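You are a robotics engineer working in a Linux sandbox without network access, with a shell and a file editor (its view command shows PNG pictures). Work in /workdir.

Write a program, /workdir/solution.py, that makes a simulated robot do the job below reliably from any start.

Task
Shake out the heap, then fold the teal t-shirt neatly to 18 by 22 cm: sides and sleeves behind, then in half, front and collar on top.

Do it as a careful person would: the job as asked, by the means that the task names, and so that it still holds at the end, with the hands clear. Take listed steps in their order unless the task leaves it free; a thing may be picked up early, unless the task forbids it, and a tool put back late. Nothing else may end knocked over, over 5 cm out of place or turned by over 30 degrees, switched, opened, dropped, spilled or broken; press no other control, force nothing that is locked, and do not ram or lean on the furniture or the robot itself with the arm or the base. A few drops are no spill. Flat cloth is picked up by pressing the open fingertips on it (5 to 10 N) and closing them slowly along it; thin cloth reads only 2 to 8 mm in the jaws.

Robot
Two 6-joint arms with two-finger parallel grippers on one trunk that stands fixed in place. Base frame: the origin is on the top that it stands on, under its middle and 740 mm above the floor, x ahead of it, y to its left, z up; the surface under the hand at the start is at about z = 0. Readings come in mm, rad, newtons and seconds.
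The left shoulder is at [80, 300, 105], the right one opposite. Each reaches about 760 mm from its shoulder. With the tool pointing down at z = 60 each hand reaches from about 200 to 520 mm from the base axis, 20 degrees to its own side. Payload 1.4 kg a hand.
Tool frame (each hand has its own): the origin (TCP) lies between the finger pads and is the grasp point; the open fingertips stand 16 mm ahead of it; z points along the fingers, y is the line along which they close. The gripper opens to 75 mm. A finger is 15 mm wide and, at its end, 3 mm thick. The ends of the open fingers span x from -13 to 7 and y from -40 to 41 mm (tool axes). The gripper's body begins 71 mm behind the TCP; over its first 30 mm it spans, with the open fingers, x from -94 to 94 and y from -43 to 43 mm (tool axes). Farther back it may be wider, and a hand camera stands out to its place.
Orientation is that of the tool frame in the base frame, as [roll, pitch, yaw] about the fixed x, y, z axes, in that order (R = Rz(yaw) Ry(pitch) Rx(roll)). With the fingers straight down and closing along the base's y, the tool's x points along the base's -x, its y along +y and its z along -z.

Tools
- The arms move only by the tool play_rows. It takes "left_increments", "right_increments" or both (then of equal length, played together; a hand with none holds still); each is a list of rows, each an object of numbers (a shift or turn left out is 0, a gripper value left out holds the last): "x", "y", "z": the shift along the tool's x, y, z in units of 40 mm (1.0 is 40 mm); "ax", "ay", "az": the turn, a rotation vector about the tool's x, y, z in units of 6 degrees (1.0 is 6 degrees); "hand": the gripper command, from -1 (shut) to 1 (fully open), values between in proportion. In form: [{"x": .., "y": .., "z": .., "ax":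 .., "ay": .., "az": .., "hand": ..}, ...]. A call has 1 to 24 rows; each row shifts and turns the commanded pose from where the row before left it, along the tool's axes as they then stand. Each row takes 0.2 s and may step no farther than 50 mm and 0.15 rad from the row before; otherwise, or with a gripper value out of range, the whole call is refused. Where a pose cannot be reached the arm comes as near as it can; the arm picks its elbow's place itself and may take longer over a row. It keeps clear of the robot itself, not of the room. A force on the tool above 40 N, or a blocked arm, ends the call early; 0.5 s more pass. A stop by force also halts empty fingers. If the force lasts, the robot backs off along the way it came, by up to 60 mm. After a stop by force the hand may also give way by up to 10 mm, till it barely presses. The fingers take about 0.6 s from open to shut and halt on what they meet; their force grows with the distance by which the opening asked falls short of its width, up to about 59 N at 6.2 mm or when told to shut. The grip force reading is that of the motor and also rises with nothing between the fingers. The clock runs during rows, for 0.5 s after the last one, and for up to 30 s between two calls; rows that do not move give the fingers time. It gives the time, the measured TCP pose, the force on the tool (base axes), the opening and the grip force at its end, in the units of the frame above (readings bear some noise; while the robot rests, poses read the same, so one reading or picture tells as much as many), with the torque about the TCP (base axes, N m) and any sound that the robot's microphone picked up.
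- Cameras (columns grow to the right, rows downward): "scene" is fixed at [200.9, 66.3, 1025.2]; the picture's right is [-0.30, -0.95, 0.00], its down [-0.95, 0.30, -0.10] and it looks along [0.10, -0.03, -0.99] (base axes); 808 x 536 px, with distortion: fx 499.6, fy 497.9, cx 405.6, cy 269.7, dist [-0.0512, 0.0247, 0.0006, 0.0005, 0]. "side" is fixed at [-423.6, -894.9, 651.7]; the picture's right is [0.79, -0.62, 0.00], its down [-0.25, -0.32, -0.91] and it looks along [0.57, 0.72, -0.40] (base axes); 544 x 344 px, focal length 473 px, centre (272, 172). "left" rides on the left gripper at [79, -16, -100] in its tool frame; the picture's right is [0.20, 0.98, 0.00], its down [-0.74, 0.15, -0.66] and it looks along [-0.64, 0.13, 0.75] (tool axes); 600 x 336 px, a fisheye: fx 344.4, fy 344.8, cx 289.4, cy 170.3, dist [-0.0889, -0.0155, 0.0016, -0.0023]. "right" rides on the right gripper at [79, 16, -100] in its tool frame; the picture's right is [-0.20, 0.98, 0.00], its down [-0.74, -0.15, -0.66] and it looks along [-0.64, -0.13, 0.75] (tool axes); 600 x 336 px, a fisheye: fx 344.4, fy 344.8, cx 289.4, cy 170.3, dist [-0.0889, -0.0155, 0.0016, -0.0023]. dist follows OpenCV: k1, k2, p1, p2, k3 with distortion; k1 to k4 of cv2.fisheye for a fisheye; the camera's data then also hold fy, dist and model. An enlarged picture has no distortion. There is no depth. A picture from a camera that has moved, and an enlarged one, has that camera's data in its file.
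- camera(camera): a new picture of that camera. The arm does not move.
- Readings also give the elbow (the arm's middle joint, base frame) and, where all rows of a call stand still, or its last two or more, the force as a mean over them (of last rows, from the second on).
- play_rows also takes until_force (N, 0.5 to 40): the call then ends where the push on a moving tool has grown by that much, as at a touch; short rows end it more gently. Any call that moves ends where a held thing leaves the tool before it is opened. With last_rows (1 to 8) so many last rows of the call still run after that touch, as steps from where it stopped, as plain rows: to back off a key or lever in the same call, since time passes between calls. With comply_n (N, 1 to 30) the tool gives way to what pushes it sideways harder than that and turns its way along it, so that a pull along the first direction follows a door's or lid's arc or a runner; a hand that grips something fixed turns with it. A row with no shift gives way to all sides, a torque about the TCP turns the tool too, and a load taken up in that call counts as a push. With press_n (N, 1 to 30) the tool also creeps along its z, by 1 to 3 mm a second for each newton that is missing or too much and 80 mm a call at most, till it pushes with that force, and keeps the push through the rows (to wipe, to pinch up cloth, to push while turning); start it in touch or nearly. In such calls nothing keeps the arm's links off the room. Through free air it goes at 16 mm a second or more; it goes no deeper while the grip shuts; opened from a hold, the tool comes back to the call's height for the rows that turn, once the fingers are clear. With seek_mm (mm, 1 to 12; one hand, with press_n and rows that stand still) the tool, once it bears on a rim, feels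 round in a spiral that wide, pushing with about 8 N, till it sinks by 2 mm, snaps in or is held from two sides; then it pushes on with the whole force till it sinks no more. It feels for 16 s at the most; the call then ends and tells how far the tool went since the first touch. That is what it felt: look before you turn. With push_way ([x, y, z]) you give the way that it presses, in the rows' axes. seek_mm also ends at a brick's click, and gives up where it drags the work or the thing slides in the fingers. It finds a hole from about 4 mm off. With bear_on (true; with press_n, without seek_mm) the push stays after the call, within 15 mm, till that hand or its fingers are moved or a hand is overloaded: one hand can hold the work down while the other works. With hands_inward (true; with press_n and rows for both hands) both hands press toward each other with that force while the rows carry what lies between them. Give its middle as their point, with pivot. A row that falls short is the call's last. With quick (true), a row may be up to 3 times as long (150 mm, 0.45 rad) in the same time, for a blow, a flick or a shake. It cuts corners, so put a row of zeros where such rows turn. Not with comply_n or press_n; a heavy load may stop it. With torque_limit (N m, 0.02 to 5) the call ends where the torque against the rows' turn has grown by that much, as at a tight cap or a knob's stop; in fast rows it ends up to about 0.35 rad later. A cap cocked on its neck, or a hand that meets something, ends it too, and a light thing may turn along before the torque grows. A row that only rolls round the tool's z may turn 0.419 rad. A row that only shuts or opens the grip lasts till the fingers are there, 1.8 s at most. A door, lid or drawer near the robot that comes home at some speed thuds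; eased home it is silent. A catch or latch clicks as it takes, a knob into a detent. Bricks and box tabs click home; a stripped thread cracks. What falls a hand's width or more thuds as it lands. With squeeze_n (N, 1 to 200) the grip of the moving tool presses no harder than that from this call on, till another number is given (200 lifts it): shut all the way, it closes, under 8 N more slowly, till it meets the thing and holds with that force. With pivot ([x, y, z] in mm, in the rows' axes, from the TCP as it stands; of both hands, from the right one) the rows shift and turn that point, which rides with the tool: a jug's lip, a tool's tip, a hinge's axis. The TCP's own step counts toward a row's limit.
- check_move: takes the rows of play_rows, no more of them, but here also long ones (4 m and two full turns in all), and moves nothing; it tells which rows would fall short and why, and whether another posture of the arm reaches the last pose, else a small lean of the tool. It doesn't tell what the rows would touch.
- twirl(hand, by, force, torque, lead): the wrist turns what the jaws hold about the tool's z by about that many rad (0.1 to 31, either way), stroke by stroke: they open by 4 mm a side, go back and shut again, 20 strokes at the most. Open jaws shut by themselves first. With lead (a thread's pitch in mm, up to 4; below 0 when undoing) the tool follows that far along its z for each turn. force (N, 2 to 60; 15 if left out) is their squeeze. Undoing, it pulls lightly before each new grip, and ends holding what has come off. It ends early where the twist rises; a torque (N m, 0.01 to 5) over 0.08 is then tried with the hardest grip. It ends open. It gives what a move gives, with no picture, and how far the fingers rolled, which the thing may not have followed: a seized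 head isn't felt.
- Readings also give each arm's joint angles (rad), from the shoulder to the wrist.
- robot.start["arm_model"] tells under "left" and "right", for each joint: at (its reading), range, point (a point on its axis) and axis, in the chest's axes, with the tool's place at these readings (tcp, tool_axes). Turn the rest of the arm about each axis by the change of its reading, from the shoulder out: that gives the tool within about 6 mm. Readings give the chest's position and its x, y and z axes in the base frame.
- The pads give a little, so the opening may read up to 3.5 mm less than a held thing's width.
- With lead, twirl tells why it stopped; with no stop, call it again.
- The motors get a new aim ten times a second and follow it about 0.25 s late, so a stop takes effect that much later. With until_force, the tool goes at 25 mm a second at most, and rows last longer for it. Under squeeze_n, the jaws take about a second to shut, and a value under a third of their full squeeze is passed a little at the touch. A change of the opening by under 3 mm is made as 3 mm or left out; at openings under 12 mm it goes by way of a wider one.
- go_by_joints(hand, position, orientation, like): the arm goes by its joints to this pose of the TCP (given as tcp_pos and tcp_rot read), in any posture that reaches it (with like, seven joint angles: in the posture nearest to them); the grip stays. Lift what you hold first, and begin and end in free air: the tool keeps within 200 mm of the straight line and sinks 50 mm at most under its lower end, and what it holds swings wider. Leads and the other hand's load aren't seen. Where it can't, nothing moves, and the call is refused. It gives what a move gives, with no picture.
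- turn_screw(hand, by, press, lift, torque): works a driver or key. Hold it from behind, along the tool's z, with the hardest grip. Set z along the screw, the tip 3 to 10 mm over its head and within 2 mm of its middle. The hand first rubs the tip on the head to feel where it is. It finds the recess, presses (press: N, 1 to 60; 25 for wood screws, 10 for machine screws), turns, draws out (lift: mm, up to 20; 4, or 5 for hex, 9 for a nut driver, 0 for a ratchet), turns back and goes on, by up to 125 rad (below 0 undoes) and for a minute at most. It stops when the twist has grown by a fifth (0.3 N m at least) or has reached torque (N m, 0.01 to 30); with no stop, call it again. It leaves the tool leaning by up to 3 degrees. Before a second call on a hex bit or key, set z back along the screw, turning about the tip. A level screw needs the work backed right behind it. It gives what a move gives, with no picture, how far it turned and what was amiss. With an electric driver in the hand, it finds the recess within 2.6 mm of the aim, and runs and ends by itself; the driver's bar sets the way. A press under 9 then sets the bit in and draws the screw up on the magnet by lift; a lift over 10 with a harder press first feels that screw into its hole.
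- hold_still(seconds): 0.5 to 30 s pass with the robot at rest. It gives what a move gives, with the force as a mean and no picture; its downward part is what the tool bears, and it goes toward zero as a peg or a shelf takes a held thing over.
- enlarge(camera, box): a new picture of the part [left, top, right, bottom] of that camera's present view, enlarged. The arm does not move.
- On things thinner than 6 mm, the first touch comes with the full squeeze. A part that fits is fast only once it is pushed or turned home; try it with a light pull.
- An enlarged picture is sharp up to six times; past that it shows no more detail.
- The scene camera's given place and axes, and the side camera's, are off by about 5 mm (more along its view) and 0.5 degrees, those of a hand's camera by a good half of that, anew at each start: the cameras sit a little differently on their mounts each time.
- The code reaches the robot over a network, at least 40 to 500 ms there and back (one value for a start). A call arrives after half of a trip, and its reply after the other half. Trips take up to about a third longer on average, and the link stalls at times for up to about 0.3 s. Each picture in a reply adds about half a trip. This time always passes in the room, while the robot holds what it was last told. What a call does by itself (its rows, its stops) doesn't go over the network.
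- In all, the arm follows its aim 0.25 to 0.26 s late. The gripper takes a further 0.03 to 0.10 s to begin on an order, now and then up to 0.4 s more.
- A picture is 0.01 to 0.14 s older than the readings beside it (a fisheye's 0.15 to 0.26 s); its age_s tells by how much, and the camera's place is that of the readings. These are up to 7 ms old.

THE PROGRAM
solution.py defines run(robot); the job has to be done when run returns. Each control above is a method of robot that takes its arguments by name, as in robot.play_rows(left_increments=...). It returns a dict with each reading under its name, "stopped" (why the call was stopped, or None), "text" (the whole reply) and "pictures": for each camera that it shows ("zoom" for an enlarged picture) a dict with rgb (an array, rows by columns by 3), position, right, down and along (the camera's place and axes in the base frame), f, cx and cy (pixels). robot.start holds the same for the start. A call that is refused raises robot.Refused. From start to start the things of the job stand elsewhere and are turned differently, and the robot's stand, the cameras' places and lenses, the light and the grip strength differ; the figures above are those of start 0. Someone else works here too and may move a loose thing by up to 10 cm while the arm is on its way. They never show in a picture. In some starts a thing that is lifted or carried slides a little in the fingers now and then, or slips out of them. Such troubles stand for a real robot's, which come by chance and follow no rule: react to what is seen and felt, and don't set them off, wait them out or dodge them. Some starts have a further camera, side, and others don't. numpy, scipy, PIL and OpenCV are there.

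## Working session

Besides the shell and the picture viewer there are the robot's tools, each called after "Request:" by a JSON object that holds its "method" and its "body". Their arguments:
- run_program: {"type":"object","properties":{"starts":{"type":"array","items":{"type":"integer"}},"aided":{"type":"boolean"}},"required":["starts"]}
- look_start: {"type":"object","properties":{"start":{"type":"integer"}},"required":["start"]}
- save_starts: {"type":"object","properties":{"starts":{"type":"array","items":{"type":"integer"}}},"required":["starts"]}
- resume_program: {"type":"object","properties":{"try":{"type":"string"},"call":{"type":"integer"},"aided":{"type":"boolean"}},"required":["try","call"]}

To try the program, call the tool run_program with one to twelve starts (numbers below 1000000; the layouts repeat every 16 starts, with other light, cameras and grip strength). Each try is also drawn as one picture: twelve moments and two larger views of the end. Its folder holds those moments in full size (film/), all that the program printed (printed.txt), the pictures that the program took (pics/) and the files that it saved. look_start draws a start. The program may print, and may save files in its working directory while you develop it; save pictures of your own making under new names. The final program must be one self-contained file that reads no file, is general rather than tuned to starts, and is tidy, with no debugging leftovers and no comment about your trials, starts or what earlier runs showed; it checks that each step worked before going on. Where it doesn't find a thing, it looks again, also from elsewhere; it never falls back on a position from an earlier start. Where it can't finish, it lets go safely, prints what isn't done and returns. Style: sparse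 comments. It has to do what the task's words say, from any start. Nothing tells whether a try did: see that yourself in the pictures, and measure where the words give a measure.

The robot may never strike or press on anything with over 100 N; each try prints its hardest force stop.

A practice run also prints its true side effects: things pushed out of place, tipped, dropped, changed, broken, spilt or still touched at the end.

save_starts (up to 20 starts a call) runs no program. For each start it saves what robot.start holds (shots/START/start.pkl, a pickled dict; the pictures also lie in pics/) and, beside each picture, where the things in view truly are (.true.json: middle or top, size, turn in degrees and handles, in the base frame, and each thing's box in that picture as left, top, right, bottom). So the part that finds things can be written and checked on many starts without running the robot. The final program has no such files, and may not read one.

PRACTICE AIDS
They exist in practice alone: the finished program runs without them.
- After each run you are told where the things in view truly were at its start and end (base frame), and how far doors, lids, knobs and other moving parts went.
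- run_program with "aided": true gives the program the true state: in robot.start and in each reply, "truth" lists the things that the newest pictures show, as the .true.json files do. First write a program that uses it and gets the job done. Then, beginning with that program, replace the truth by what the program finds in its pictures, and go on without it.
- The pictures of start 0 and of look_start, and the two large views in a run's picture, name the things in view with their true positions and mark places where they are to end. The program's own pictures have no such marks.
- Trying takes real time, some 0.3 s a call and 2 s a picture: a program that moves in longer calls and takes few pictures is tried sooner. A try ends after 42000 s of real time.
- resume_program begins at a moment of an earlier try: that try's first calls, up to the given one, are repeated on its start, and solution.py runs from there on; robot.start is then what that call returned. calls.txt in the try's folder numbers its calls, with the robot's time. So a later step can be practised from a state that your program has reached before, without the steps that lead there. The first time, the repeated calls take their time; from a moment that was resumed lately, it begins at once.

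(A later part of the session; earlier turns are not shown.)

```bash
cd /workdir && cat dev/part2.py
```

```text
# ---------------------------------------------------------------- the job

class Job:
    def __init__(self, robot):
        self.robot = robot
        self.overhead = Overhead(robot.start["pictures"]["scene"])
        self.edge = self.overhead.table_edge
        # An edge that the hands overhang at rest has no wall behind it.
        self.arms = Arms(robot, self.edge if self.edge > 480 else 620)
        self.shunned = self.stale = self.half_width = None
        self.by_hem, self.hem_seen, self.latest = False, False, "left"
        self.regrips = self.hem_tries = 0

    def look(self):
        return View(self.overhead, self.robot.camera(camera="scene")["pictures"]["scene"], self.arms)

    def survey(self):
        """A view with the hands out of the way, and elsewhere if the shirt is not seen then."""
        arms = self.arms
        if any(np.linalg.norm(arms.aim[side].tip - arms.parked(side).tip) > 20 for side in SIDES):
            arms.move(*self.retreat(SIDES))
        view = self.look()
        if len(view.points) < 12000:
            arms.move(arms.pair(380, 200, 300))
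            view = max(view, self.look(), key=lambda seen: len(seen.points))
        if len(view.points) < 4000:
            raise Setback("the shirt is not to be seen")
        return view

    def opening(self, sides, gap=60, poses=None):
        return {side: (poses or self.arms.aim)[side]._replace(gap=gap) for side in sides}

    def raised(self, poses, by, **pace):
        return dict({side: self.arms.like(side, tip + by * UP, axes, gap) for side, (tip, axes, gap) in poses.items()}, **pace)

    def retreat(self, sides):
        """Steps that take open hands up from the cloth and park them."""
        arms = self.arms
        rise = {side: arms.like(side, at(arms.aim[side].tip, max(arms.aim[side].tip[2], 110))) for side in sides}
        return dict(rise, pace=50), {side: arms.parked(side, 75) for side in sides}

    def let_go(self, *sides):
        self.arms.move(self.opening(sides), *self.retreat(sides))

    def grip_for(self, targets, gap):
        """Pinching poses for targets of place and closing heading; None if one is out of reach."""
        arms, grip = self.arms, {}
        poses = {side: arms.free(side, at(targets[side][0], 0), tilt=0.3) if side in targets else arms.pose(side)
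                 for side in SIDES}
        for side, (place, closing) in targets.items():
            axes = pinch_axes(side, place, closing, arms.wall, posture(OTHER[side], *poses[OTHER[side]][:2])[1])
            if axes is None or not 105 < place[0] < self.edge - 12:
                return None
            poses[side] = grip[side] = Pose(at(place, 0), axes, gap)
        return grip

    def pinch(self, targets, gap, seen=None):
        grip = self.grip_for(targets, gap)
        if not grip:
            raise Setback("the place to pinch is out of reach")
        # After a miss the pinch goes deeper and leans, for one finger may have passed over the cloth.
        grips = [{side: self.arms.like(side, tip + at(deeper * heading(targets[side][1] - np.pi / 2), 0), axes @ spin([lean, 0, 0]), gap)
                  for side, (tip, axes, _) in grip.items()} for deeper, lean in ((5, 0.09), (10, -0.09))]
        self.grasp([grip] + grips, seen)

    def grasp(self, grips, seen=None, over=85):
        """Pinches the cloth; a hand that misses tries the next grip. seen is checked again on arrival."""
        arms = self.arms
        arms.move(self.raised(grips[0], over))
        if seen is not None and self.look().differs(seen):
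            raise Setback("the shirt has been moved")
        steps, empty = [], list(grips[0])
        lag = {side: arms.swivel_lag(side) for side in empty}
        for grip in grips:
            poses = {side: grip[side]._replace(tip=grip[side].tip + lag[side]) for side in empty}
            arms.move(*steps, self.raised(poses, 22, pace=50), self.raised(poses, -7, rows=2))
            pressed = {side: self.pressing(side) for side in empty}
            arms.move(pressed, self.opening(empty, 0, pressed))
            empty = [side for side in empty if not arms.holds(side)]
            if not empty:
                return
            steps = [self.raised(self.opening(empty, 0), 40), {"rows": 1}]
        arms.move(*steps)
        raise Setback(f"the {empty[0]} hand caught no cloth")

    def pressing(self, side):
        """The pose in which the fingertips, now on the cloth or nearly, press with about 7 N."""
        aim, sunk, push = self.arms.aim[side], -self.arms.lag(side)[2], self.arms.state[side + "_force"][2]
        return aim._replace(tip=aim.tip - UP * max(0, 8 - sunk, min(2 * (7 - push), 19 - sunk)))

    def shake(self, top):
        low = {side: pose._replace(tip=pose.tip - 110 * UP) for side, pose in top.items()}
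        return [dict(low, rows=1), dict(top, rows=1)] * 2 + [{"rows": 1}]

    # ---- shaking out

    def shake_out(self):
        """Goes from hold to hold until the shirt lies flat, face down, its hem toward the robot."""
        self.by_hem, self.hem_tries = False, 0
        for _ in range(40):
            if self.arms.state["clock"] > LAST_SHAKE:
                break
            holding = [side for side in SIDES if self.arms.holds(side)]
            try:
                if not holding:
                    self.take_hold()
                elif len(holding) == 1:
                    self.take_tail(holding[0])
                elif not self.by_hem:
                    self.spread()
                elif self.lay_by_hem():
                    return
            except Setback as trouble:
                print("setback:", trouble)
                self.by_hem = False
                self.free_empty_hands()
        raise Setback("the shirt could not be spread out")

    def free_empty_hands(self):
        empty = [side for side in SIDES if not self.arms.holds(side)]
        if empty:
            self.let_go(*empty)

    def take_hold(self):
        view = self.survey()
        corners, fit = view.square_end()
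        needed, self.hem_seen = 0.78 if self.hem_seen else 0.86, False
        if fit > needed and self.hem_tries < 3 and self.grip_for(self.hem_targets(view, corners), 40):
            return self.take_hem(view, corners)
        self.hem_tries = 0
        for lobe in view.lobes(self.shunned):
            for side in SIDES:
                if self.grip_for({side: lobe}, 50):
                    return self.pinch({side: lobe}, 50, view)
        raise Setback("no corner of the shirt is within reach")

    def take_hem(self, view, corners):
        try:
            self.pinch(self.hem_targets(view, corners), 40, view)
            self.by_hem = True
        except Setback:
            self.hem_tries += 1
            self.hem_seen = True
            self.let_go(*SIDES)
            raise

    @staticmethod
    def hem_targets(view, corners):
        across = unit(corners["left"] - corners["right"])
        outward = {side: unit([-across[1], across[0]] + SIGN[side] * across) for side in SIDES}
        return {side: (view.extreme(corners[side], 50, way) - 22 * way, angle(-way) + np.pi / 2)
                for side, way in outward.items()}

    def take_tail(self, side):
        """Hangs the shirt from one hand, draws it out on the table and pinches its far end."""
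        arms, other, sign = self.arms, OTHER[side], SIGN[side]
        x, y, z = arms.aim[side].tip

        def to(*tip, **pace):
            return {side: arms.free(side, tip), **pace}

        top = to(260, -200 * sign, 540)
        arms.move(to(max(x, 200), 0.8 * y, max(z, 170)), to(260, -40 * sign, 380), top, *self.shake(top),
                  {"rows": 1}, holding=[side])
        arms.move(to(260, -200 * sign, 480, pace=60), to(270, 60 * sign, 270, pace=60),
                  to(280, 310 * sign, 95, pace=60), holding=[side])
        self.regrips, self.shunned = 0, None
        view = self.look()
        tail = view.tail(arms.tip(side)) if len(view.points) else None
        if tail is None or not self.grip_for({other: tail}, 40):
            arms.move(to(280, 100 * sign, 50))
            self.shunned = arms.tip(side)
            return self.let_go(side)
        self.pinch({other: tail}, 40)
        self.latest, stale, self.stale = other, self.stale, None
        if side == stale or np.linalg.norm(arms.tip(side) - arms.tip(other)) < 350:
            self.let_go(side)

    def lift(self, x, half, z):
        arms = self.arms
        rise = {side: arms.free(side, [max(tip[0], 230), tip[1], max(tip[2], 130)])
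                for side, (tip, _, _) in arms.aim.items()}
        return rise, arms.pair(max(x, 300), half - 15, 280), arms.pair(x, half, z)

    def half_span(self):
        return np.linalg.norm(self.arms.tip("left") - self.arms.tip("right")) / 2

    def spread(self):
        """Shakes the shirt between both hands, lays it down and takes a better hold."""
        arms = self.arms
        half = min(self.half_span() + 8, 215)
        arms.move(*self.lift(245, half, 470), holding=SIDES)
        while arms.lag("left")[1] - arms.lag("right")[1] < 15 and half < 245:
            half += 16
            arms.move(arms.pair(245, half, 470), holding=SIDES)
        half = self.half_span() - 10
        end = min(arms.wall - 65, self.edge - 48, 470)
        top = arms.pair(245, half, 470)
        # A hem has to land while the hands move outward; hanging corners part best on a flat slope.
        midway = 295 if self.regrips else min(295, end - 130)
        arms.move(top, *self.shake(top), arms.pair(max(210, half - 10), half, 398, rows=2),
                  arms.pair(midway, half, 215, pace=50), arms.pair(end, half, 60, pace=50), holding=SIDES)
        view = self.look()
        self.regrips += 1
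        print("fit", view.square_end()[1], half)
        if view.square_end()[1] > 0.86:
            self.hem_seen = True
            self.let_go(*SIDES)
        elif half < 155 and len(view.points) > 100000 and not self.hem_tries:
            self.by_hem = True
        elif self.regrips < 3 and len(view.points) > 28000 + 14000 * self.regrips:
            self.regrip(view)
        elif self.regrips == 1:
            self.let_go(OTHER[self.latest])
        else:
            # The new hold is given up, and then the old one too.
            self.stale = OTHER[self.latest]
            self.let_go(self.latest)

    def regrip(self, view):
        """The hand nearer to the corner that hangs between the hands takes that corner instead."""
        arms = self.arms
        hands = arms.tip(self.latest), arms.tip(OTHER[self.latest])
        place, _ = next(view.hanging_corners(*hands))
        side = "left" if place[1] > 0 else "right"
        for last in (False, True):
            arms.move(self.opening([side]), {side: arms.free(side, [400, 300 * SIGN[side], 170])})
            view = self.look()
            target = min(view.hanging_corners(*hands), key=lambda corner: np.linalg.norm(corner[0] - place))
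            try:
                self.pinch({side: target}, 30)
                self.latest = side
                return
            except Setback:
                if last:
                    raise

    def lay_by_hem(self):
        """Shakes the shirt by its hem and lays it down collar first; tells whether it then lies right."""
        arms = self.arms
        half = self.half_span() + 6
        far = min(arms.wall - 24, 535)
        near = max(far - 437, 84) if self.edge > 480 else 84
        top = arms.pair(330, half, 490)
        arms.move(*self.lift(330, half, 490), *self.shake(top), holding=SIDES)

        def end(x, z, **pace):
            return dict({side: arms.like(side, [x, half * SIGN[side], z], mirrored_axes(side, -50, 4, 0))
                         for side in SIDES}, **pace)

        arms.move(arms.pair(far - 30, half, 470, rows=4), arms.pair(far, half, 450, rows=2), arms.pair(far, half, 410, rows=2),
                  arms.pair(far - 40, half, 370, pace=35), arms.pair(300, half, 200, pace=45), end(near + 55, 40, pace=45),
                  end(near, 10, pace=30), end(near, -2), holding=SIDES)
        if self.look().print_area > 2500:
            return self.turn_about(half)
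        arms.move(self.opening(SIDES, 38), end(near + 10, 60, pace=40), arms.pair(230, 220, 120), self.retreat(SIDES)[1])
        self.by_hem = False
        self.hem_tries += 1
        return self.lies_flat(self.survey())

    def turn_about(self, half):
        """Sets the hem down crosswise and takes each corner with the other hand."""
        arms = self.arms
        x = {"left": min(165 + 1.85 * half, self.edge - 40), "right": 165}

        def crosswise(y, z, **pace):
            return dict({side: arms.free(side, [x[side], y - 38 * SIGN[side], z], tilt=0.5) for side in SIDES}, **pace)

        arms.move(*self.lift(300, half, 400), crosswise(70, 380), crosswise(10, 120, pace=45),
                  crosswise(-75, 10, pace=35), holding=SIDES)
        corners = {OTHER[side]: arms.tip(side)[:2] for side in SIDES}
        self.let_go(*SIDES)
        view = self.survey()
        self.take_hem(view, corners)

    def lies_flat(self, view):
        frame = Frame(view)
        out = np.concatenate([frame.side(view, side, 220)[1] for side in SIDES])
        half, self.half_width = np.median(out), frame.half_width
        shoulders = min(frame.reach(view, side, frame.length - 125) for side in SIDES)
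        print("flat?", frame.origin, frame.along, frame.length, half, np.percentile(abs(out - half), 90), shoulders)
        return (frame.length > SHIRT_LENGTH - 25 and half > 140 and np.percentile(abs(out - half), 90) < 14
                and shoulders > half - 15 and abs(frame.across[0]) < 0.2 and view.print_area < 800)

    # ---- folding

    def inspect(self, folded):
        """A view of the shirt and its axes; the sides that are folded have to show straight creases."""
        view = self.survey()
        frame = Frame(view, folded, self.half_width)
        print("frame", frame.origin, frame.along, frame.length)
        for side in folded:
            out = frame.side(view, side, frame.length - 45)[1]
            print("   crease", side, out[::4].round())
            if len(out) < 20 or np.percentile(abs(out - STRIP_WIDTH / 2), 88) > 20:
                raise Setback(f"the {side} side is not folded straight")
        return view, frame

    def choose(self, folds, steps):
        """The first way of folding that the arms can reach."""
        for fold in folds:
            if self.arms.reaches(*steps(fold)):
                return fold
            print("plan refused", self.robot.last["text"][:300])
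        raise Setback("the fold is out of reach")

    def try_grasp(self, grips, view):
        try:
            self.grasp(grips, view, 60)
            return True
        except Setback as trouble:
            print("setback:", trouble)
            self.let_go(*SIDES)
            return False

    def fold_sides(self):
        self.fold_side("left", ())
        self.fold_side("right", ("left",))

    def fold_side(self, side, folded):
        for _ in range(2):
            view, frame = self.inspect(folded)
            fold = self.choose((SideFold(self.arms, view, frame, side, posture) for posture in SideFold.POSTURES),
                               lambda plan: [self.raised(plan.grips[0], 60), plan.grips[0], self.opening(SIDES, 0, plan.grips[0]),
                                             *plan.carry(), *plan.leave()])
            if self.try_grasp(fold.grips, view):
                fold.station = {hand: frame.local(self.arms.aim[hand].tip[:2])[0] for hand in SIDES}
                self.arms.move(*fold.carry(), holding=SIDES)
                return self.arms.move(*fold.leave(), self.retreat(SIDES)[1])
        raise Setback(f"the {side} edge could not be picked up")

    def take_strip(self, places):
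        """Pinches the strip at the places that are picked in a fresh view."""
        for _ in range(2):
            view = self.survey()
            frame = Frame(view, SIDES)
            if self.try_grasp([HalfFold.grip(self.arms, frame, places(view, frame, depth)) for depth in (15, 19, 11)], view):
                return frame
        raise Setback("the folded strip could not be picked up")

    def bring_collar_up(self):
        """Draws a collar that hangs over the table's edge onto the table."""
        def waist(view, frame, depth):
            return {side: frame.world(225, SIGN[side] * (frame.reach(view, side, 225) + 4 - depth)) for side in SIDES}

        frame = self.take_strip(waist)
        way = frame.origin[0] + SHIRT_LENGTH + 22 - self.edge
        fold = self.choose((HalfFold(self.arms, frame, posture, 0) for posture in HalfFold.POSTURES),
                           lambda plan: plan.pleat(way) + plan.leave(0))
        self.arms.move(*fold.pleat(way), holding=SIDES)
        self.arms.move(*fold.leave(0), self.retreat(SIDES)[1])

    def fold_in_half(self):
        arms = self.arms
        if self.inspect(SIDES)[0].overhangs:
            self.bring_collar_up()
        frame = self.take_strip(HalfFold.shoulders)
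        # The strip is drawn straight and its hem clear of the camera post's foot.
        way = max(0, min(100 + SHIRT_LENGTH - frame.origin[0] - frame.length,
                         arms.wall - 42 - max(arms.tip(side)[0] for side in SIDES)))
        arms.move(dict({side: arms.like(side, at(arms.tip(side)[:2] + way * frame.along, 18)) for side in SIDES}, pace=14),
                  holding=SIDES)
        frame = Frame(self.look(), SIDES)
        print("hem", frame.origin, frame.along)
        fold = self.choose((HalfFold(arms, frame, posture, short) for short in (-16, -2, 12, 26) for posture in HalfFold.POSTURES),
                           lambda plan: plan.carry() + plan.leave())
        arms.move(*fold.carry(), holding=SIDES)
        arms.move(*fold.leave(), self.retreat(SIDES)[1])
        self.check_packet()

    def check_packet(self):
        view = self.survey()
        width, length = sorted(cv2.minAreaRect(np.float32(view.outline))[1])
        area, print_area = view.packet()
        print("folded", width, length, area / (width * length), print_area, np.hypot(*view.points.T).min())
        if max(abs(length - FOLDED_LENGTH), abs(width - FOLDED_WIDTH)) > 20 or area < 0.88 * width * length:
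            raise Setback(f"it measures {width / 10:.1f} by {length / 10:.1f} cm, or is uneven")
        if print_area < 2200:
            raise Setback("its front is not on top")

    def give_up_hold(self):
        """Lowers whatever is held, lets go and parks the hands."""
        arms = self.arms
        for _ in range(2):
            try:
                held = {side: arms.like(side, np.minimum(arms.aim[side].tip, [self.edge - 55, np.inf, 60]))
                        for side in SIDES if arms.holds(side)}
                if held:
                    arms.move(held)
                return self.let_go(*SIDES)
            except Setback:
                arms.move(self.opening(SIDES))


def run(robot):
    job = Job(robot)
    stages = {"shaken out": job.shake_out, "folded at its sides": job.fold_sides, "folded in half": job.fold_in_half}
    while True:
        done = 0
        try:
            for stage in stages.values():
                stage()
                done += 1
            print("The shirt is shaken out and folded.")
            return
        except Setback as trouble:
            print("setback:", trouble)
            job.give_up_hold()
            if job.arms.state["clock"] > LAST_BEGINNING:
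                print(f"Not done: the shirt is not properly {', nor '.join(list(stages)[done:])} ({trouble}).")
                return
```

```bash
cd /workdir && cat dev/hook.py dev/exp.py dev/seq.sh dev/build.sh; ls runs | tail -30
```

```text
# ================================================================ development only
import os, pickle, time, sys, traceback, builtins
START = int((re.findall(r'_start(\d+)', os.getcwd()) or [-1])[-1])
LOG = open('log.txt', 'w'); T0 = time.time(); COUNT = [0, 0]; LIMIT = [9999]
np.set_printoptions(precision=2, suppress=True, linewidth=200)
def print(*a): builtins.print(*a, file=LOG, flush=True)
class Timeout(Exception): pass
class Spy:
    def __init__(s, robot): s.r = robot; s.Refused = robot.Refused; s.start = s.last = robot.start if 'scene' in (robot.start.get('pictures') or {}) else {**robot.start, **robot.camera(camera='scene')}
    def __getattr__(s, name):
        def call(**kw):
            s.last = getattr(s.r, name)(**kw); COUNT[1] += 1; return s.last
        return call
_move = Arms.move
def move(self, *steps, **kw):
    if self.state['clock'] > LIMIT[0]: raise Timeout()
    try: _move(self, *steps, **kw)
    finally:
        r = self.state
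        odd = [l for l in r['text'].split('\n') if not l.startswith(('left_', 'right_', 'chest', 'clock', 'stops so')) and 'joints allow' not in l]
        if odd: print('   !', odd)
        print(f"#{COUNT[1]} [{r['clock']:.1f}|{time.time()-T0:.0f}] {sys._getframe(1).f_code.co_name}", ' | '.join(
            f"{k[0]} {np.round(self.tip(k)).astype(int)} e{np.round(-self.lag(k)).astype(int)} F{np.round(r[k+'_force']).astype(int)} o{r[k+'_opening']} f{r[k+'_finger_force']:.0f} t{np.degrees(np.arcsin(self.pose(k).axes[2,1])):.0f}" for k in SIDES if any(k in s for s in steps)))
Arms.move = move
_look = Job.look
def px(p): return tuple(int(v) for v in (np.asarray(p)[:2] - CORNER)[::-1])
def save(view): cv2.imwrite(view.name + '.jpg', view.im[::-1, ::-1, ::-1][60:, 160:880])
def look(self):
    view = _look(self); r = self.robot.last; p = r['pictures']['scene']; call = COUNT[1]
    f = sys._getframe(1); tag = f.f_code.co_name
    if tag == 'grasp': return view
    if tag == 'survey': tag = f.f_back.f_code.co_name
    if tag == 'inspect': tag = f.f_back.f_back.f_code.co_name
    truth = ([t for t in r.get('truth') or [] if 'shirt' in t['name']] or [None])[0]
    rec = {'scene': p, 'truth': truth, 'read': {k: v for k, v in self.arms.state.items() if k != 'pictures'}}
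    view.im = view.top.copy()
    if len(view.points) and ZOOM:
        uv = View.sample(self.overhead.lookup.transpose(2, 0, 1)[0], view.outline), View.sample(self.overhead.lookup.transpose(2, 0, 1)[1], view.outline)
        box = [max(uv[0].min() - 8, 0), max(uv[1].min() - 8, 0), min(uv[0].max() + 8, 807), min(uv[1].max() + 8, 535)]
        if tag.startswith(('fold', 'lay', 'take_st', 'check')) and f.f_code.co_name == 'survey':
            rec['zoom'] = self.robot.enlarge(camera='scene', box=[int(v) for v in box])['pictures']['zoom']
    COUNT[0] += 1; view.name = f'v{COUNT[0]:02d}_{tag}'
    pickle.dump(rec, open(view.name + '.pkl', 'wb'))
    if 'zoom' in rec: cv2.imwrite('z' + view.name[1:] + '.jpg', rec['zoom']['rgb'][..., ::-1])
    print(f'#{call}   ', view.name, 'area', len(view.points), 'print', view.print_area, *(('open', truth['lies_open'], 'top', truth['top_z'], np.array(truth['own_corners'] + [truth['neck']]).astype(int).tolist()) if truth else ()))
    if truth:
        for q in truth['own_corners'] + [truth['neck']]: cv2.circle(view.im, px(q), 4, (255, 0, 0), 1)
    self.shown = view; save(view)
    return view
Job.look = look
_grasp = Job.grasp
def grasp(self, poses, *a):
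    for k, (tip, axes, gap) in poses[0].items():
        d = axes[:2, 1]; xy = tip[:2]
        cv2.line(self.shown.im, px(xy + gap / 2 * d), px(xy - gap / 2 * d), (255, 255, 0), 2)
        print('    pinch', k, xy, 'closing %.0f' % np.degrees(angle(d)), 'fingers', axes[:, 2])
    save(self.shown)
    return _grasp(self, poses, *a)
Job.grasp = grasp
_path = Arms.path
def path(self, steps):
    out = _path(self, steps); least = (999,)
    for i in range(len(next(iter(out.values())))):
        now = {k: out[k][i] if k in out else self.aim[k] for k in SIDES}
        a, b = (posture(k, *now[k][:2])[1] for k in SIDES)
        d = np.linalg.norm(a[:, None] - b, axis=2) - RADII[:, None] - RADII
        least = min(least, (round(d.min()), 'row', i, 'balls', *map(int, np.unravel_index(d.argmin(), d.shape))))
        for k in out:
            m = room(k, *now[k][:2], self.wall)
            if m < 0.0: print('    ? room', k, i, now[k].tip, round(m, 2))
    if least[0] < 15: print('    ? arms apart', least)
    return out
Arms.path = path
ZOOM = True
full_run = run
def run(robot):
    print('began', time.strftime('%H:%M:%S'), os.getcwd())
    try: experiment(Spy(robot))
    except Exception: print(traceback.format_exc())
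def once(name, action):
    real = getattr(Job, name)
    def patched(self, *a):
        setattr(Job, name, real); return action(self, real, *a)
    setattr(Job, name, patched)
def fail(self, real, *a):
    real(self, *a); raise Setback('forced')
def experiment(robot):
    if START == 22: once('fold_in_half', fail)
    if START == 24: once('fold_sides', fail)
    if START == 28:
        real = Job.look
        def look(self):
            view = real(self)
            if sys._getframe(1).f_code.co_name == 'lay_by_hem':
                view.print_area = 9999; Job.look = real
            return view
        Job.look = look
    LIMIT[0] = {22: 300, 24: 280}.get(START, 260)
    full_run(robot)
#!/bin/sh
for d in "$@"; do echo -n "$(basename $d): "; grep -E "^#[0-9]+ +v[0-9]+_|^fit|setback|^folded|^flat|refused|Timeout$" $d/log.txt | awk '/^fit/{printf "(%.2f,%d) ",$2,$3; next} /setback/{sub(/setback: /,""); printf "[!%s] ",substr($0,1,42); next} /^folded/{printf "<%dx%d %.2f %d> ",$2,$3,$4,$5; next} /^flat/{printf "flat? "; next} /refused/{printf "x"; next} /Timeout/{printf "TIMEOUT"; next} {n=substr($2,2,2); sub(/v[0-9]+_/,"",$2); printf "%s%s:%d ",n,substr($2,1,1) substr($2,6,1),$4/1000}'; echo; done
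#!/bin/sh
cd /workdir; cat dev/part1.py dev/part2.py dev/hook.py ${1:-dev/exp.py} > solution.py
021_start6
021_start9
022_start9
023_start9
024_start9
025_start9
026_start10
026_start11
026_start13
026_start2
026_start3
026_start4
026_start7
026_start8
027_start10
027_start13
027_start15
027_start18
027_start19
027_start2
027_start3
027_start5
029_start21
029_start22
029_start24
029_start26
029_start28
029_start34
029_start35
029_start50
```

```bash
cd /workdir && sed -n 325,375p dev/part1.py; sh dev/seq.sh runs/029_*; ls runs/029_start34 runs/029_start24 runs/029_start22
```

```text
        grey = self.top_view(picture).mean(axis=2, dtype=np.float32)
        plates = [found for found in (self.find_plate(grey, SIGN[side]) for side in SIDES) if found]
        if plates:
            (true, seen), (true_2, seen_2) = plates[0], plates[-1]
            scale = (seen - seen_2) / (true - true_2) if len(plates) == 2 else 1
            self.set_up(picture, seen - true * scale, scale)
        self.table_edge = self.find_edge(self.top_view(picture))

    def set_up(self, picture, shift, scale):
        x, y = np.indices(VIEW_SHAPE) + CORNER[:, None, None]
        seen = (x + 1j * y) * scale + shift
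        self.lookup = project(picture, np.dstack([seen.real, seen.imag, np.full(VIEW_SHAPE, CLOTH_HEIGHT)]))
        self.covered = ((self.lookup > 1) & (self.lookup < np.array(picture["rgb"].shape[1::-1]) - 2)).all(axis=2)

    def top_view(self, picture):
        return cv2.remap(picture["rgb"], self.lookup, None, cv2.INTER_CUBIC, borderMode=cv2.BORDER_REPLICATE)

    def find_plate(self, grey, sign, reach=28):
        """True and seen place of a base plate's inner end, as complex numbers."""
        x, y = np.mgrid[15:106, 188:237]
        plate = (abs(x - 60) <= 34) & (y >= 200) & (np.hypot(abs(x - 60) - 20, y - 210) > 3)
        pattern = cv2.GaussianBlur(np.float32(~plate), (0, 0), 1.2)[:, ::int(sign)]
        row, column = int(15 - CORNER[0]) - reach, int(min(188 * sign, 236 * sign) - CORNER[1]) - reach
        window = np.s_[row:row + 91 + 2 * reach, column:column + 49 + 2 * reach]
        match = cv2.matchTemplate(grey[window], np.ascontiguousarray(pattern), cv2.TM_CCOEFF_NORMED)
        down, across = np.unravel_index(match.argmax(), match.shape)
        if match.max() < 0.8 or self.covered[window][down:down + 91, across:across + 49].mean() < 0.85:
            return None
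        true = complex(60, 205 * sign)
        return true, true + complex(down - reach, across - reach)

    def find_edge(self, top):
        """The table's far edge: the nearest sharp line right across, or a change of hue just before it."""
        strip = np.s_[:, int(-170 - CORNER[1]):int(170 - CORNER[1])]
        shade = np.log(cv2.GaussianBlur(np.float32(top), (0, 0), 1.0)[strip] + 20)
        change = shade[6:] - shade[:-6]
        x = np.arange(len(change)) + 3 + CORNER[0]
        sharp = np.linalg.norm(np.median(change, axis=1), axis=1) > 0.19
        end = x[(x > 330) & (sharp | (self.covered[strip][3:-3].mean(axis=1) < 0.6))].min(initial=620)
        tinted = abs(np.median(change @ [0, -1.15, 1], axis=1)) > 0.023
        return x[tinted & (x > end - 90) & (x < end - 9)].min(initial=end) + 3


class View:
    """The shirt's silhouette in a top view, and what the arms hide."""

    def __init__(self, overhead, picture, arms):
        self.top = overhead.top_view(picture)
        red, green, _ = cv2.split(cv2.GaussianBlur(np.float32(self.top), (0, 0), 1.0))
        teal = self.teal = np.uint8(((green - red) / (green + red + 20) > 0.13) & overhead.covered)
        outlines = cv2.findContours(cv2.morphologyEx(teal, cv2.MORPH_OPEN, disc(2)),
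029_start21: 01th:25 02tt:53 03sd:62 (0.76,226) 04rp:59 05sd:66 (0.76,188) 06rp:63 07sd:40 (0.78,228) 08tt:46 09tt:49 10sd:74 (0.73,229) 11rp:74 12sd:90 (0.98,232) 13th:91 14ly:115 15ly:139 flat? 16fs:139 17fs:108 18fi:72 19ts:72 20fi:72 21c_:33 <193x223 0.95 5225> 
029_start22: 01th:27 02tt:58 03sd:71 (0.75,227) 04rp:68 05sd:83 (0.84,191) 06rp:81 07sd:45 (0.76,229) 08tt:56 09tt:49 10sd:83 (0.74,229) 11rp:83 12sd:95 (0.97,222) 13th:96 14ly:107 15ly:134 flat? 16fs:134 17fs:101 18fi:72 19ts:72 20fi:70 21c_:29 <179x207 0.98 6071> [!forced] 22th:29 23tt:32 24tt:50 25sd:68 (0.79,217) TIMEOUT
029_start24: 01th:27 02tt:63 03sd:69 (0.72,219) 04rp:69 05sd:89 (0.96,194) 06th:89 07ly:104 08ly:130 flat? 09fs:130 10fs:108 [!forced] 11th:71 12tt:56 13sd:73 (0.57,191) 14rp:73 15sd:56 (0.72,196) 16rp:55 17sd:39 (0.66,183) 18tt:58 19tt:61 20sd:76 (0.53,191) 21rp:75 22sd:93 (0.66,188) TIMEOUT
029_start26: 01th:25 02tt:43 03sd:60 (0.72,219) 04rp:59 05sd:64 (0.85,183) 06rp:61 07sd:35 (0.73,224) 08tt:37 09tt:55 10sd:78 (0.75,226) 11rp:77 12sd:85 (0.98,211) 13th:90 14ly:108 15ly:130 flat? 16fs:130 17fs:101 18fi:69 19ts:69 20fi:66 21c_:28 <183x211 0.96 6742> 
029_start28: 01l:27 02l:26 03l:42 04l:82 (0.71,218) 05l:74 06l:100 (0.97,212) 07l:101 08l:64 09l:110 10ta:54 [!a move ended early: left hand out of reach] [!a move ended early: right hand out of reac] [!a move ended early: right hand out of reac] [!a move ended early: right hand out of reac] [!a move ended early: right hand out of reac] [!a move ended early: right hand out of reac] [!a move ended early: right hand out of reac] [!a move ended early: right hand out of reac] [!a move ended early: right hand out of reac] [!a move ended early: right hand out of reac] [!a move ended early: right hand out of reac] [!a move ended early: right hand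 out of reac] [!a move ended early: right hand out of reac] [!a move ended early: right hand out of reac] [!a move ended early: right hand out of reac] [!a move ended early: right hand out of reac] [!a move ended early: right hand out of reac] [!a move ended early: right hand out of reac] [!a move ended early: right hand out of reac] [!a move ended early: right hand out of reac] [!a move ended early: right hand out of reac] [!a move ended early: right hand out of reac] [!a move ended early: right hand out of reac] [!a move ended early: right hand out of reac] [!a move ended early: right hand out of reac] [!a move ended early: right hand out of reac] [!a move ended early: right hand out of reac] [!a move ended early: right hand out of reac] [!a move ended early: right hand out of reac] [!a move ended early: right hand out of reac] [!a move ended early: right hand out of reac] [!a move ended early: right hand out of reac] [!a move ended early: right hand out of reac] [!a move ended early: right hand out of reac] [!the shirt could not be spread out] 11th:70 12tt:50 13sd:77 (0.71,192) 14rp:80 15sd:93 (0.97,175) 16th:92 17ly:107 [!a move ended early: left hand out of reach] 18th:137 TIMEOUT
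029_start34: 01th:25 02tt:37 03sd:61 (0.74,218) 04rp:64 05sd:56 (0.97,210) 06th:64 07ly:90 08ly:107 flat? 09fs:107 10fs:82 [!the left side is not folded straight] 11th:82 12tt:45 13sd:60 (0.77,197) 14rp:65 15sd:26 (0.64,161) 16tt:39 [!a move ended early: stopped in row 12 (rig] 17th:41 18tt:44 19sd:65 (0.89,209) 20th:71 21ly:93 22ly:111 flat? 23th:111 TIMEOUT
029_start35: 01th:26 02tt:46 03sd:62 (0.74,218) 04rp:56 05sd:68 (0.77,183) 06rp:63 07sd:38 (0.75,228) 08tt:33 09tt:55 10sd:76 (0.74,229) 11rp:74 12sd:91 (0.96,232) 13th:91 14ly:113 15ly:135 flat? 16fs:135 17fs:106 18fi:74 19ts:74 20fi:73 21c_:32 <193x213 0.97 6440> 
029_start50: 01th:25 02tt:41 03sd:62 (0.70,234) 04rp:61 05sd:50 (0.88,200) 06th:55 07ly:85 08ly:106 flat? 09fs:106 10fs:83 [!a move ended early: right hand out of reac] 11fs:82 [!the left side is not folded straight] 12th:82 13tt:43 14tt:76 15sd:67 (0.65,237) 16rp:67 17sd:59 (0.65,195) 18rp:63 19sd:57 (0.71,245) 20tt:61 TIMEOUT
runs/029_start22:
calls.txt
film
film.png
log.txt
pics
printed.txt
solution.py
v01_take_hold.jpg
v01_take_hold.pkl
v02_take_tail.jpg
v02_take_tail.pkl
v03_spread.jpg
v03_spread.pkl
v04_regrip.jpg
v04_regrip.pkl
v05_spread.jpg
v05_spread.pkl
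v06_regrip.jpg
v06_regrip.pkl
v07_spread.jpg
v07_spread.pkl
v08_take_tail.jpg
v08_take_tail.pkl
v09_take_tail.jpg
v09_take_tail.pkl
v10_spread.jpg
v10_spread.pkl
v11_regrip.jpg
v11_regrip.pkl
v12_spread.jpg
v12_spread.pkl
v13_take_hold.jpg
v13_take_hold.pkl
v14_lay_by_hem.jpg
v14_lay_by_hem.pkl
v15_lay_by_hem.jpg
v15_lay_by_hem.pkl
v16_fold_side.jpg
v16_fold_side.pkl
v17_fold_side.jpg
v17_fold_side.pkl
v18_fold_in_half.jpg
v18_fold_in_half.pkl
v19_take_strip.jpg
v19_take_strip.pkl
v20_fold_in_half.jpg
v20_fold_in_half.pkl
v21_check_packet.jpg
v21_check_packet.pkl
v22_take_hold.jpg
v22_take_hold.pkl
v23_take_tail.jpg
v23_take_tail.pkl
v24_take_tail.jpg
v24_take_tail.pkl
v25_spread.jpg
v25_spread.pkl
z15_lay_by_hem.jpg
z16_fold_side.jpg
z17_fold_side.jpg
z18_fold_in_half.jpg
z19_take_strip.jpg
z21_check_packet.jpg

runs/029_start24:
calls.txt
film
film.png
log.txt
pics
printed.txt
solution.py
v01_take_hold.jpg
v01_take_hold.pkl
v02_take_tail.jpg
v02_take_tail.pkl
v03_spread.jpg
v03_spread.pkl
v04_regrip.jpg
v04_regrip.pkl
v05_spread.jpg
v05_spread.pkl
v06_take_hold.jpg
v06_take_hold.pkl
v07_lay_by_hem.jpg
v07_lay_by_hem.pkl
v08_lay_by_hem.jpg
v08_lay_by_hem.pkl
v09_fold_side.jpg
v09_fold_side.pkl
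v10_fold_side.jpg
v10_fold_side.pkl
v11_take_hold.jpg
v11_take_hold.pkl
v12_take_tail.jpg
v12_take_tail.pkl
v13_spread.jpg
v13_spread.pkl
v14_regrip.jpg
v14_regrip.pkl
v15_spread.jpg
v15_spread.pkl
v16_regrip.jpg
v16_regrip.pkl
v17_spread.jpg
v17_spread.pkl
v18_take_tail.jpg
v18_take_tail.pkl
v19_take_tail.jpg
v19_take_tail.pkl
v20_spread.jpg
v20_spread.pkl
v21_regrip.jpg
v21_regrip.pkl
v22_spread.jpg
v22_spread.pkl
z08_lay_by_hem.jpg
z09_fold_side.jpg
z10_fold_side.jpg

runs/029_start34:
calls.txt
film
film.png
log.txt
pics
printed.txt
solution.py
v01_take_hold.jpg
v01_take_hold.pkl
v02_take_tail.jpg
v02_take_tail.pkl
v03_spread.jpg
v03_spread.pkl
v04_regrip.jpg
v04_regrip.pkl
v05_spread.jpg
v05_spread.pkl
v06_take_hold.jpg
v06_take_hold.pkl
v07_lay_by_hem.jpg
v07_lay_by_hem.pkl
v08_lay_by_hem.jpg
v08_lay_by_hem.pkl
v09_fold_side.jpg
v09_fold_side.pkl
v10_fold_side.jpg
v10_fold_side.pkl
v11_take_hold.jpg
v11_take_hold.pkl
v12_take_tail.jpg
v12_take_tail.pkl
v13_spread.jpg
v13_spread.pkl
v14_regrip.jpg
v14_regrip.pkl
v15_spread.jpg
v15_spread.pkl
v16_take_tail.jpg
v16_take_tail.pkl
v17_take_hold.jpg
v17_take_hold.pkl
v18_take_tail.jpg
v18_take_tail.pkl
v19_spread.jpg
v19_spread.pkl
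v20_take_hold.jpg
v20_take_hold.pkl
v21_lay_by_hem.jpg
v21_lay_by_hem.pkl
v22_lay_by_hem.jpg
v22_lay_by_hem.pkl
v23_take_hold.jpg
v23_take_hold.pkl
z08_lay_by_hem.jpg
z09_fold_side.jpg
z10_fold_side.jpg
z22_lay_by_hem.jpg
```

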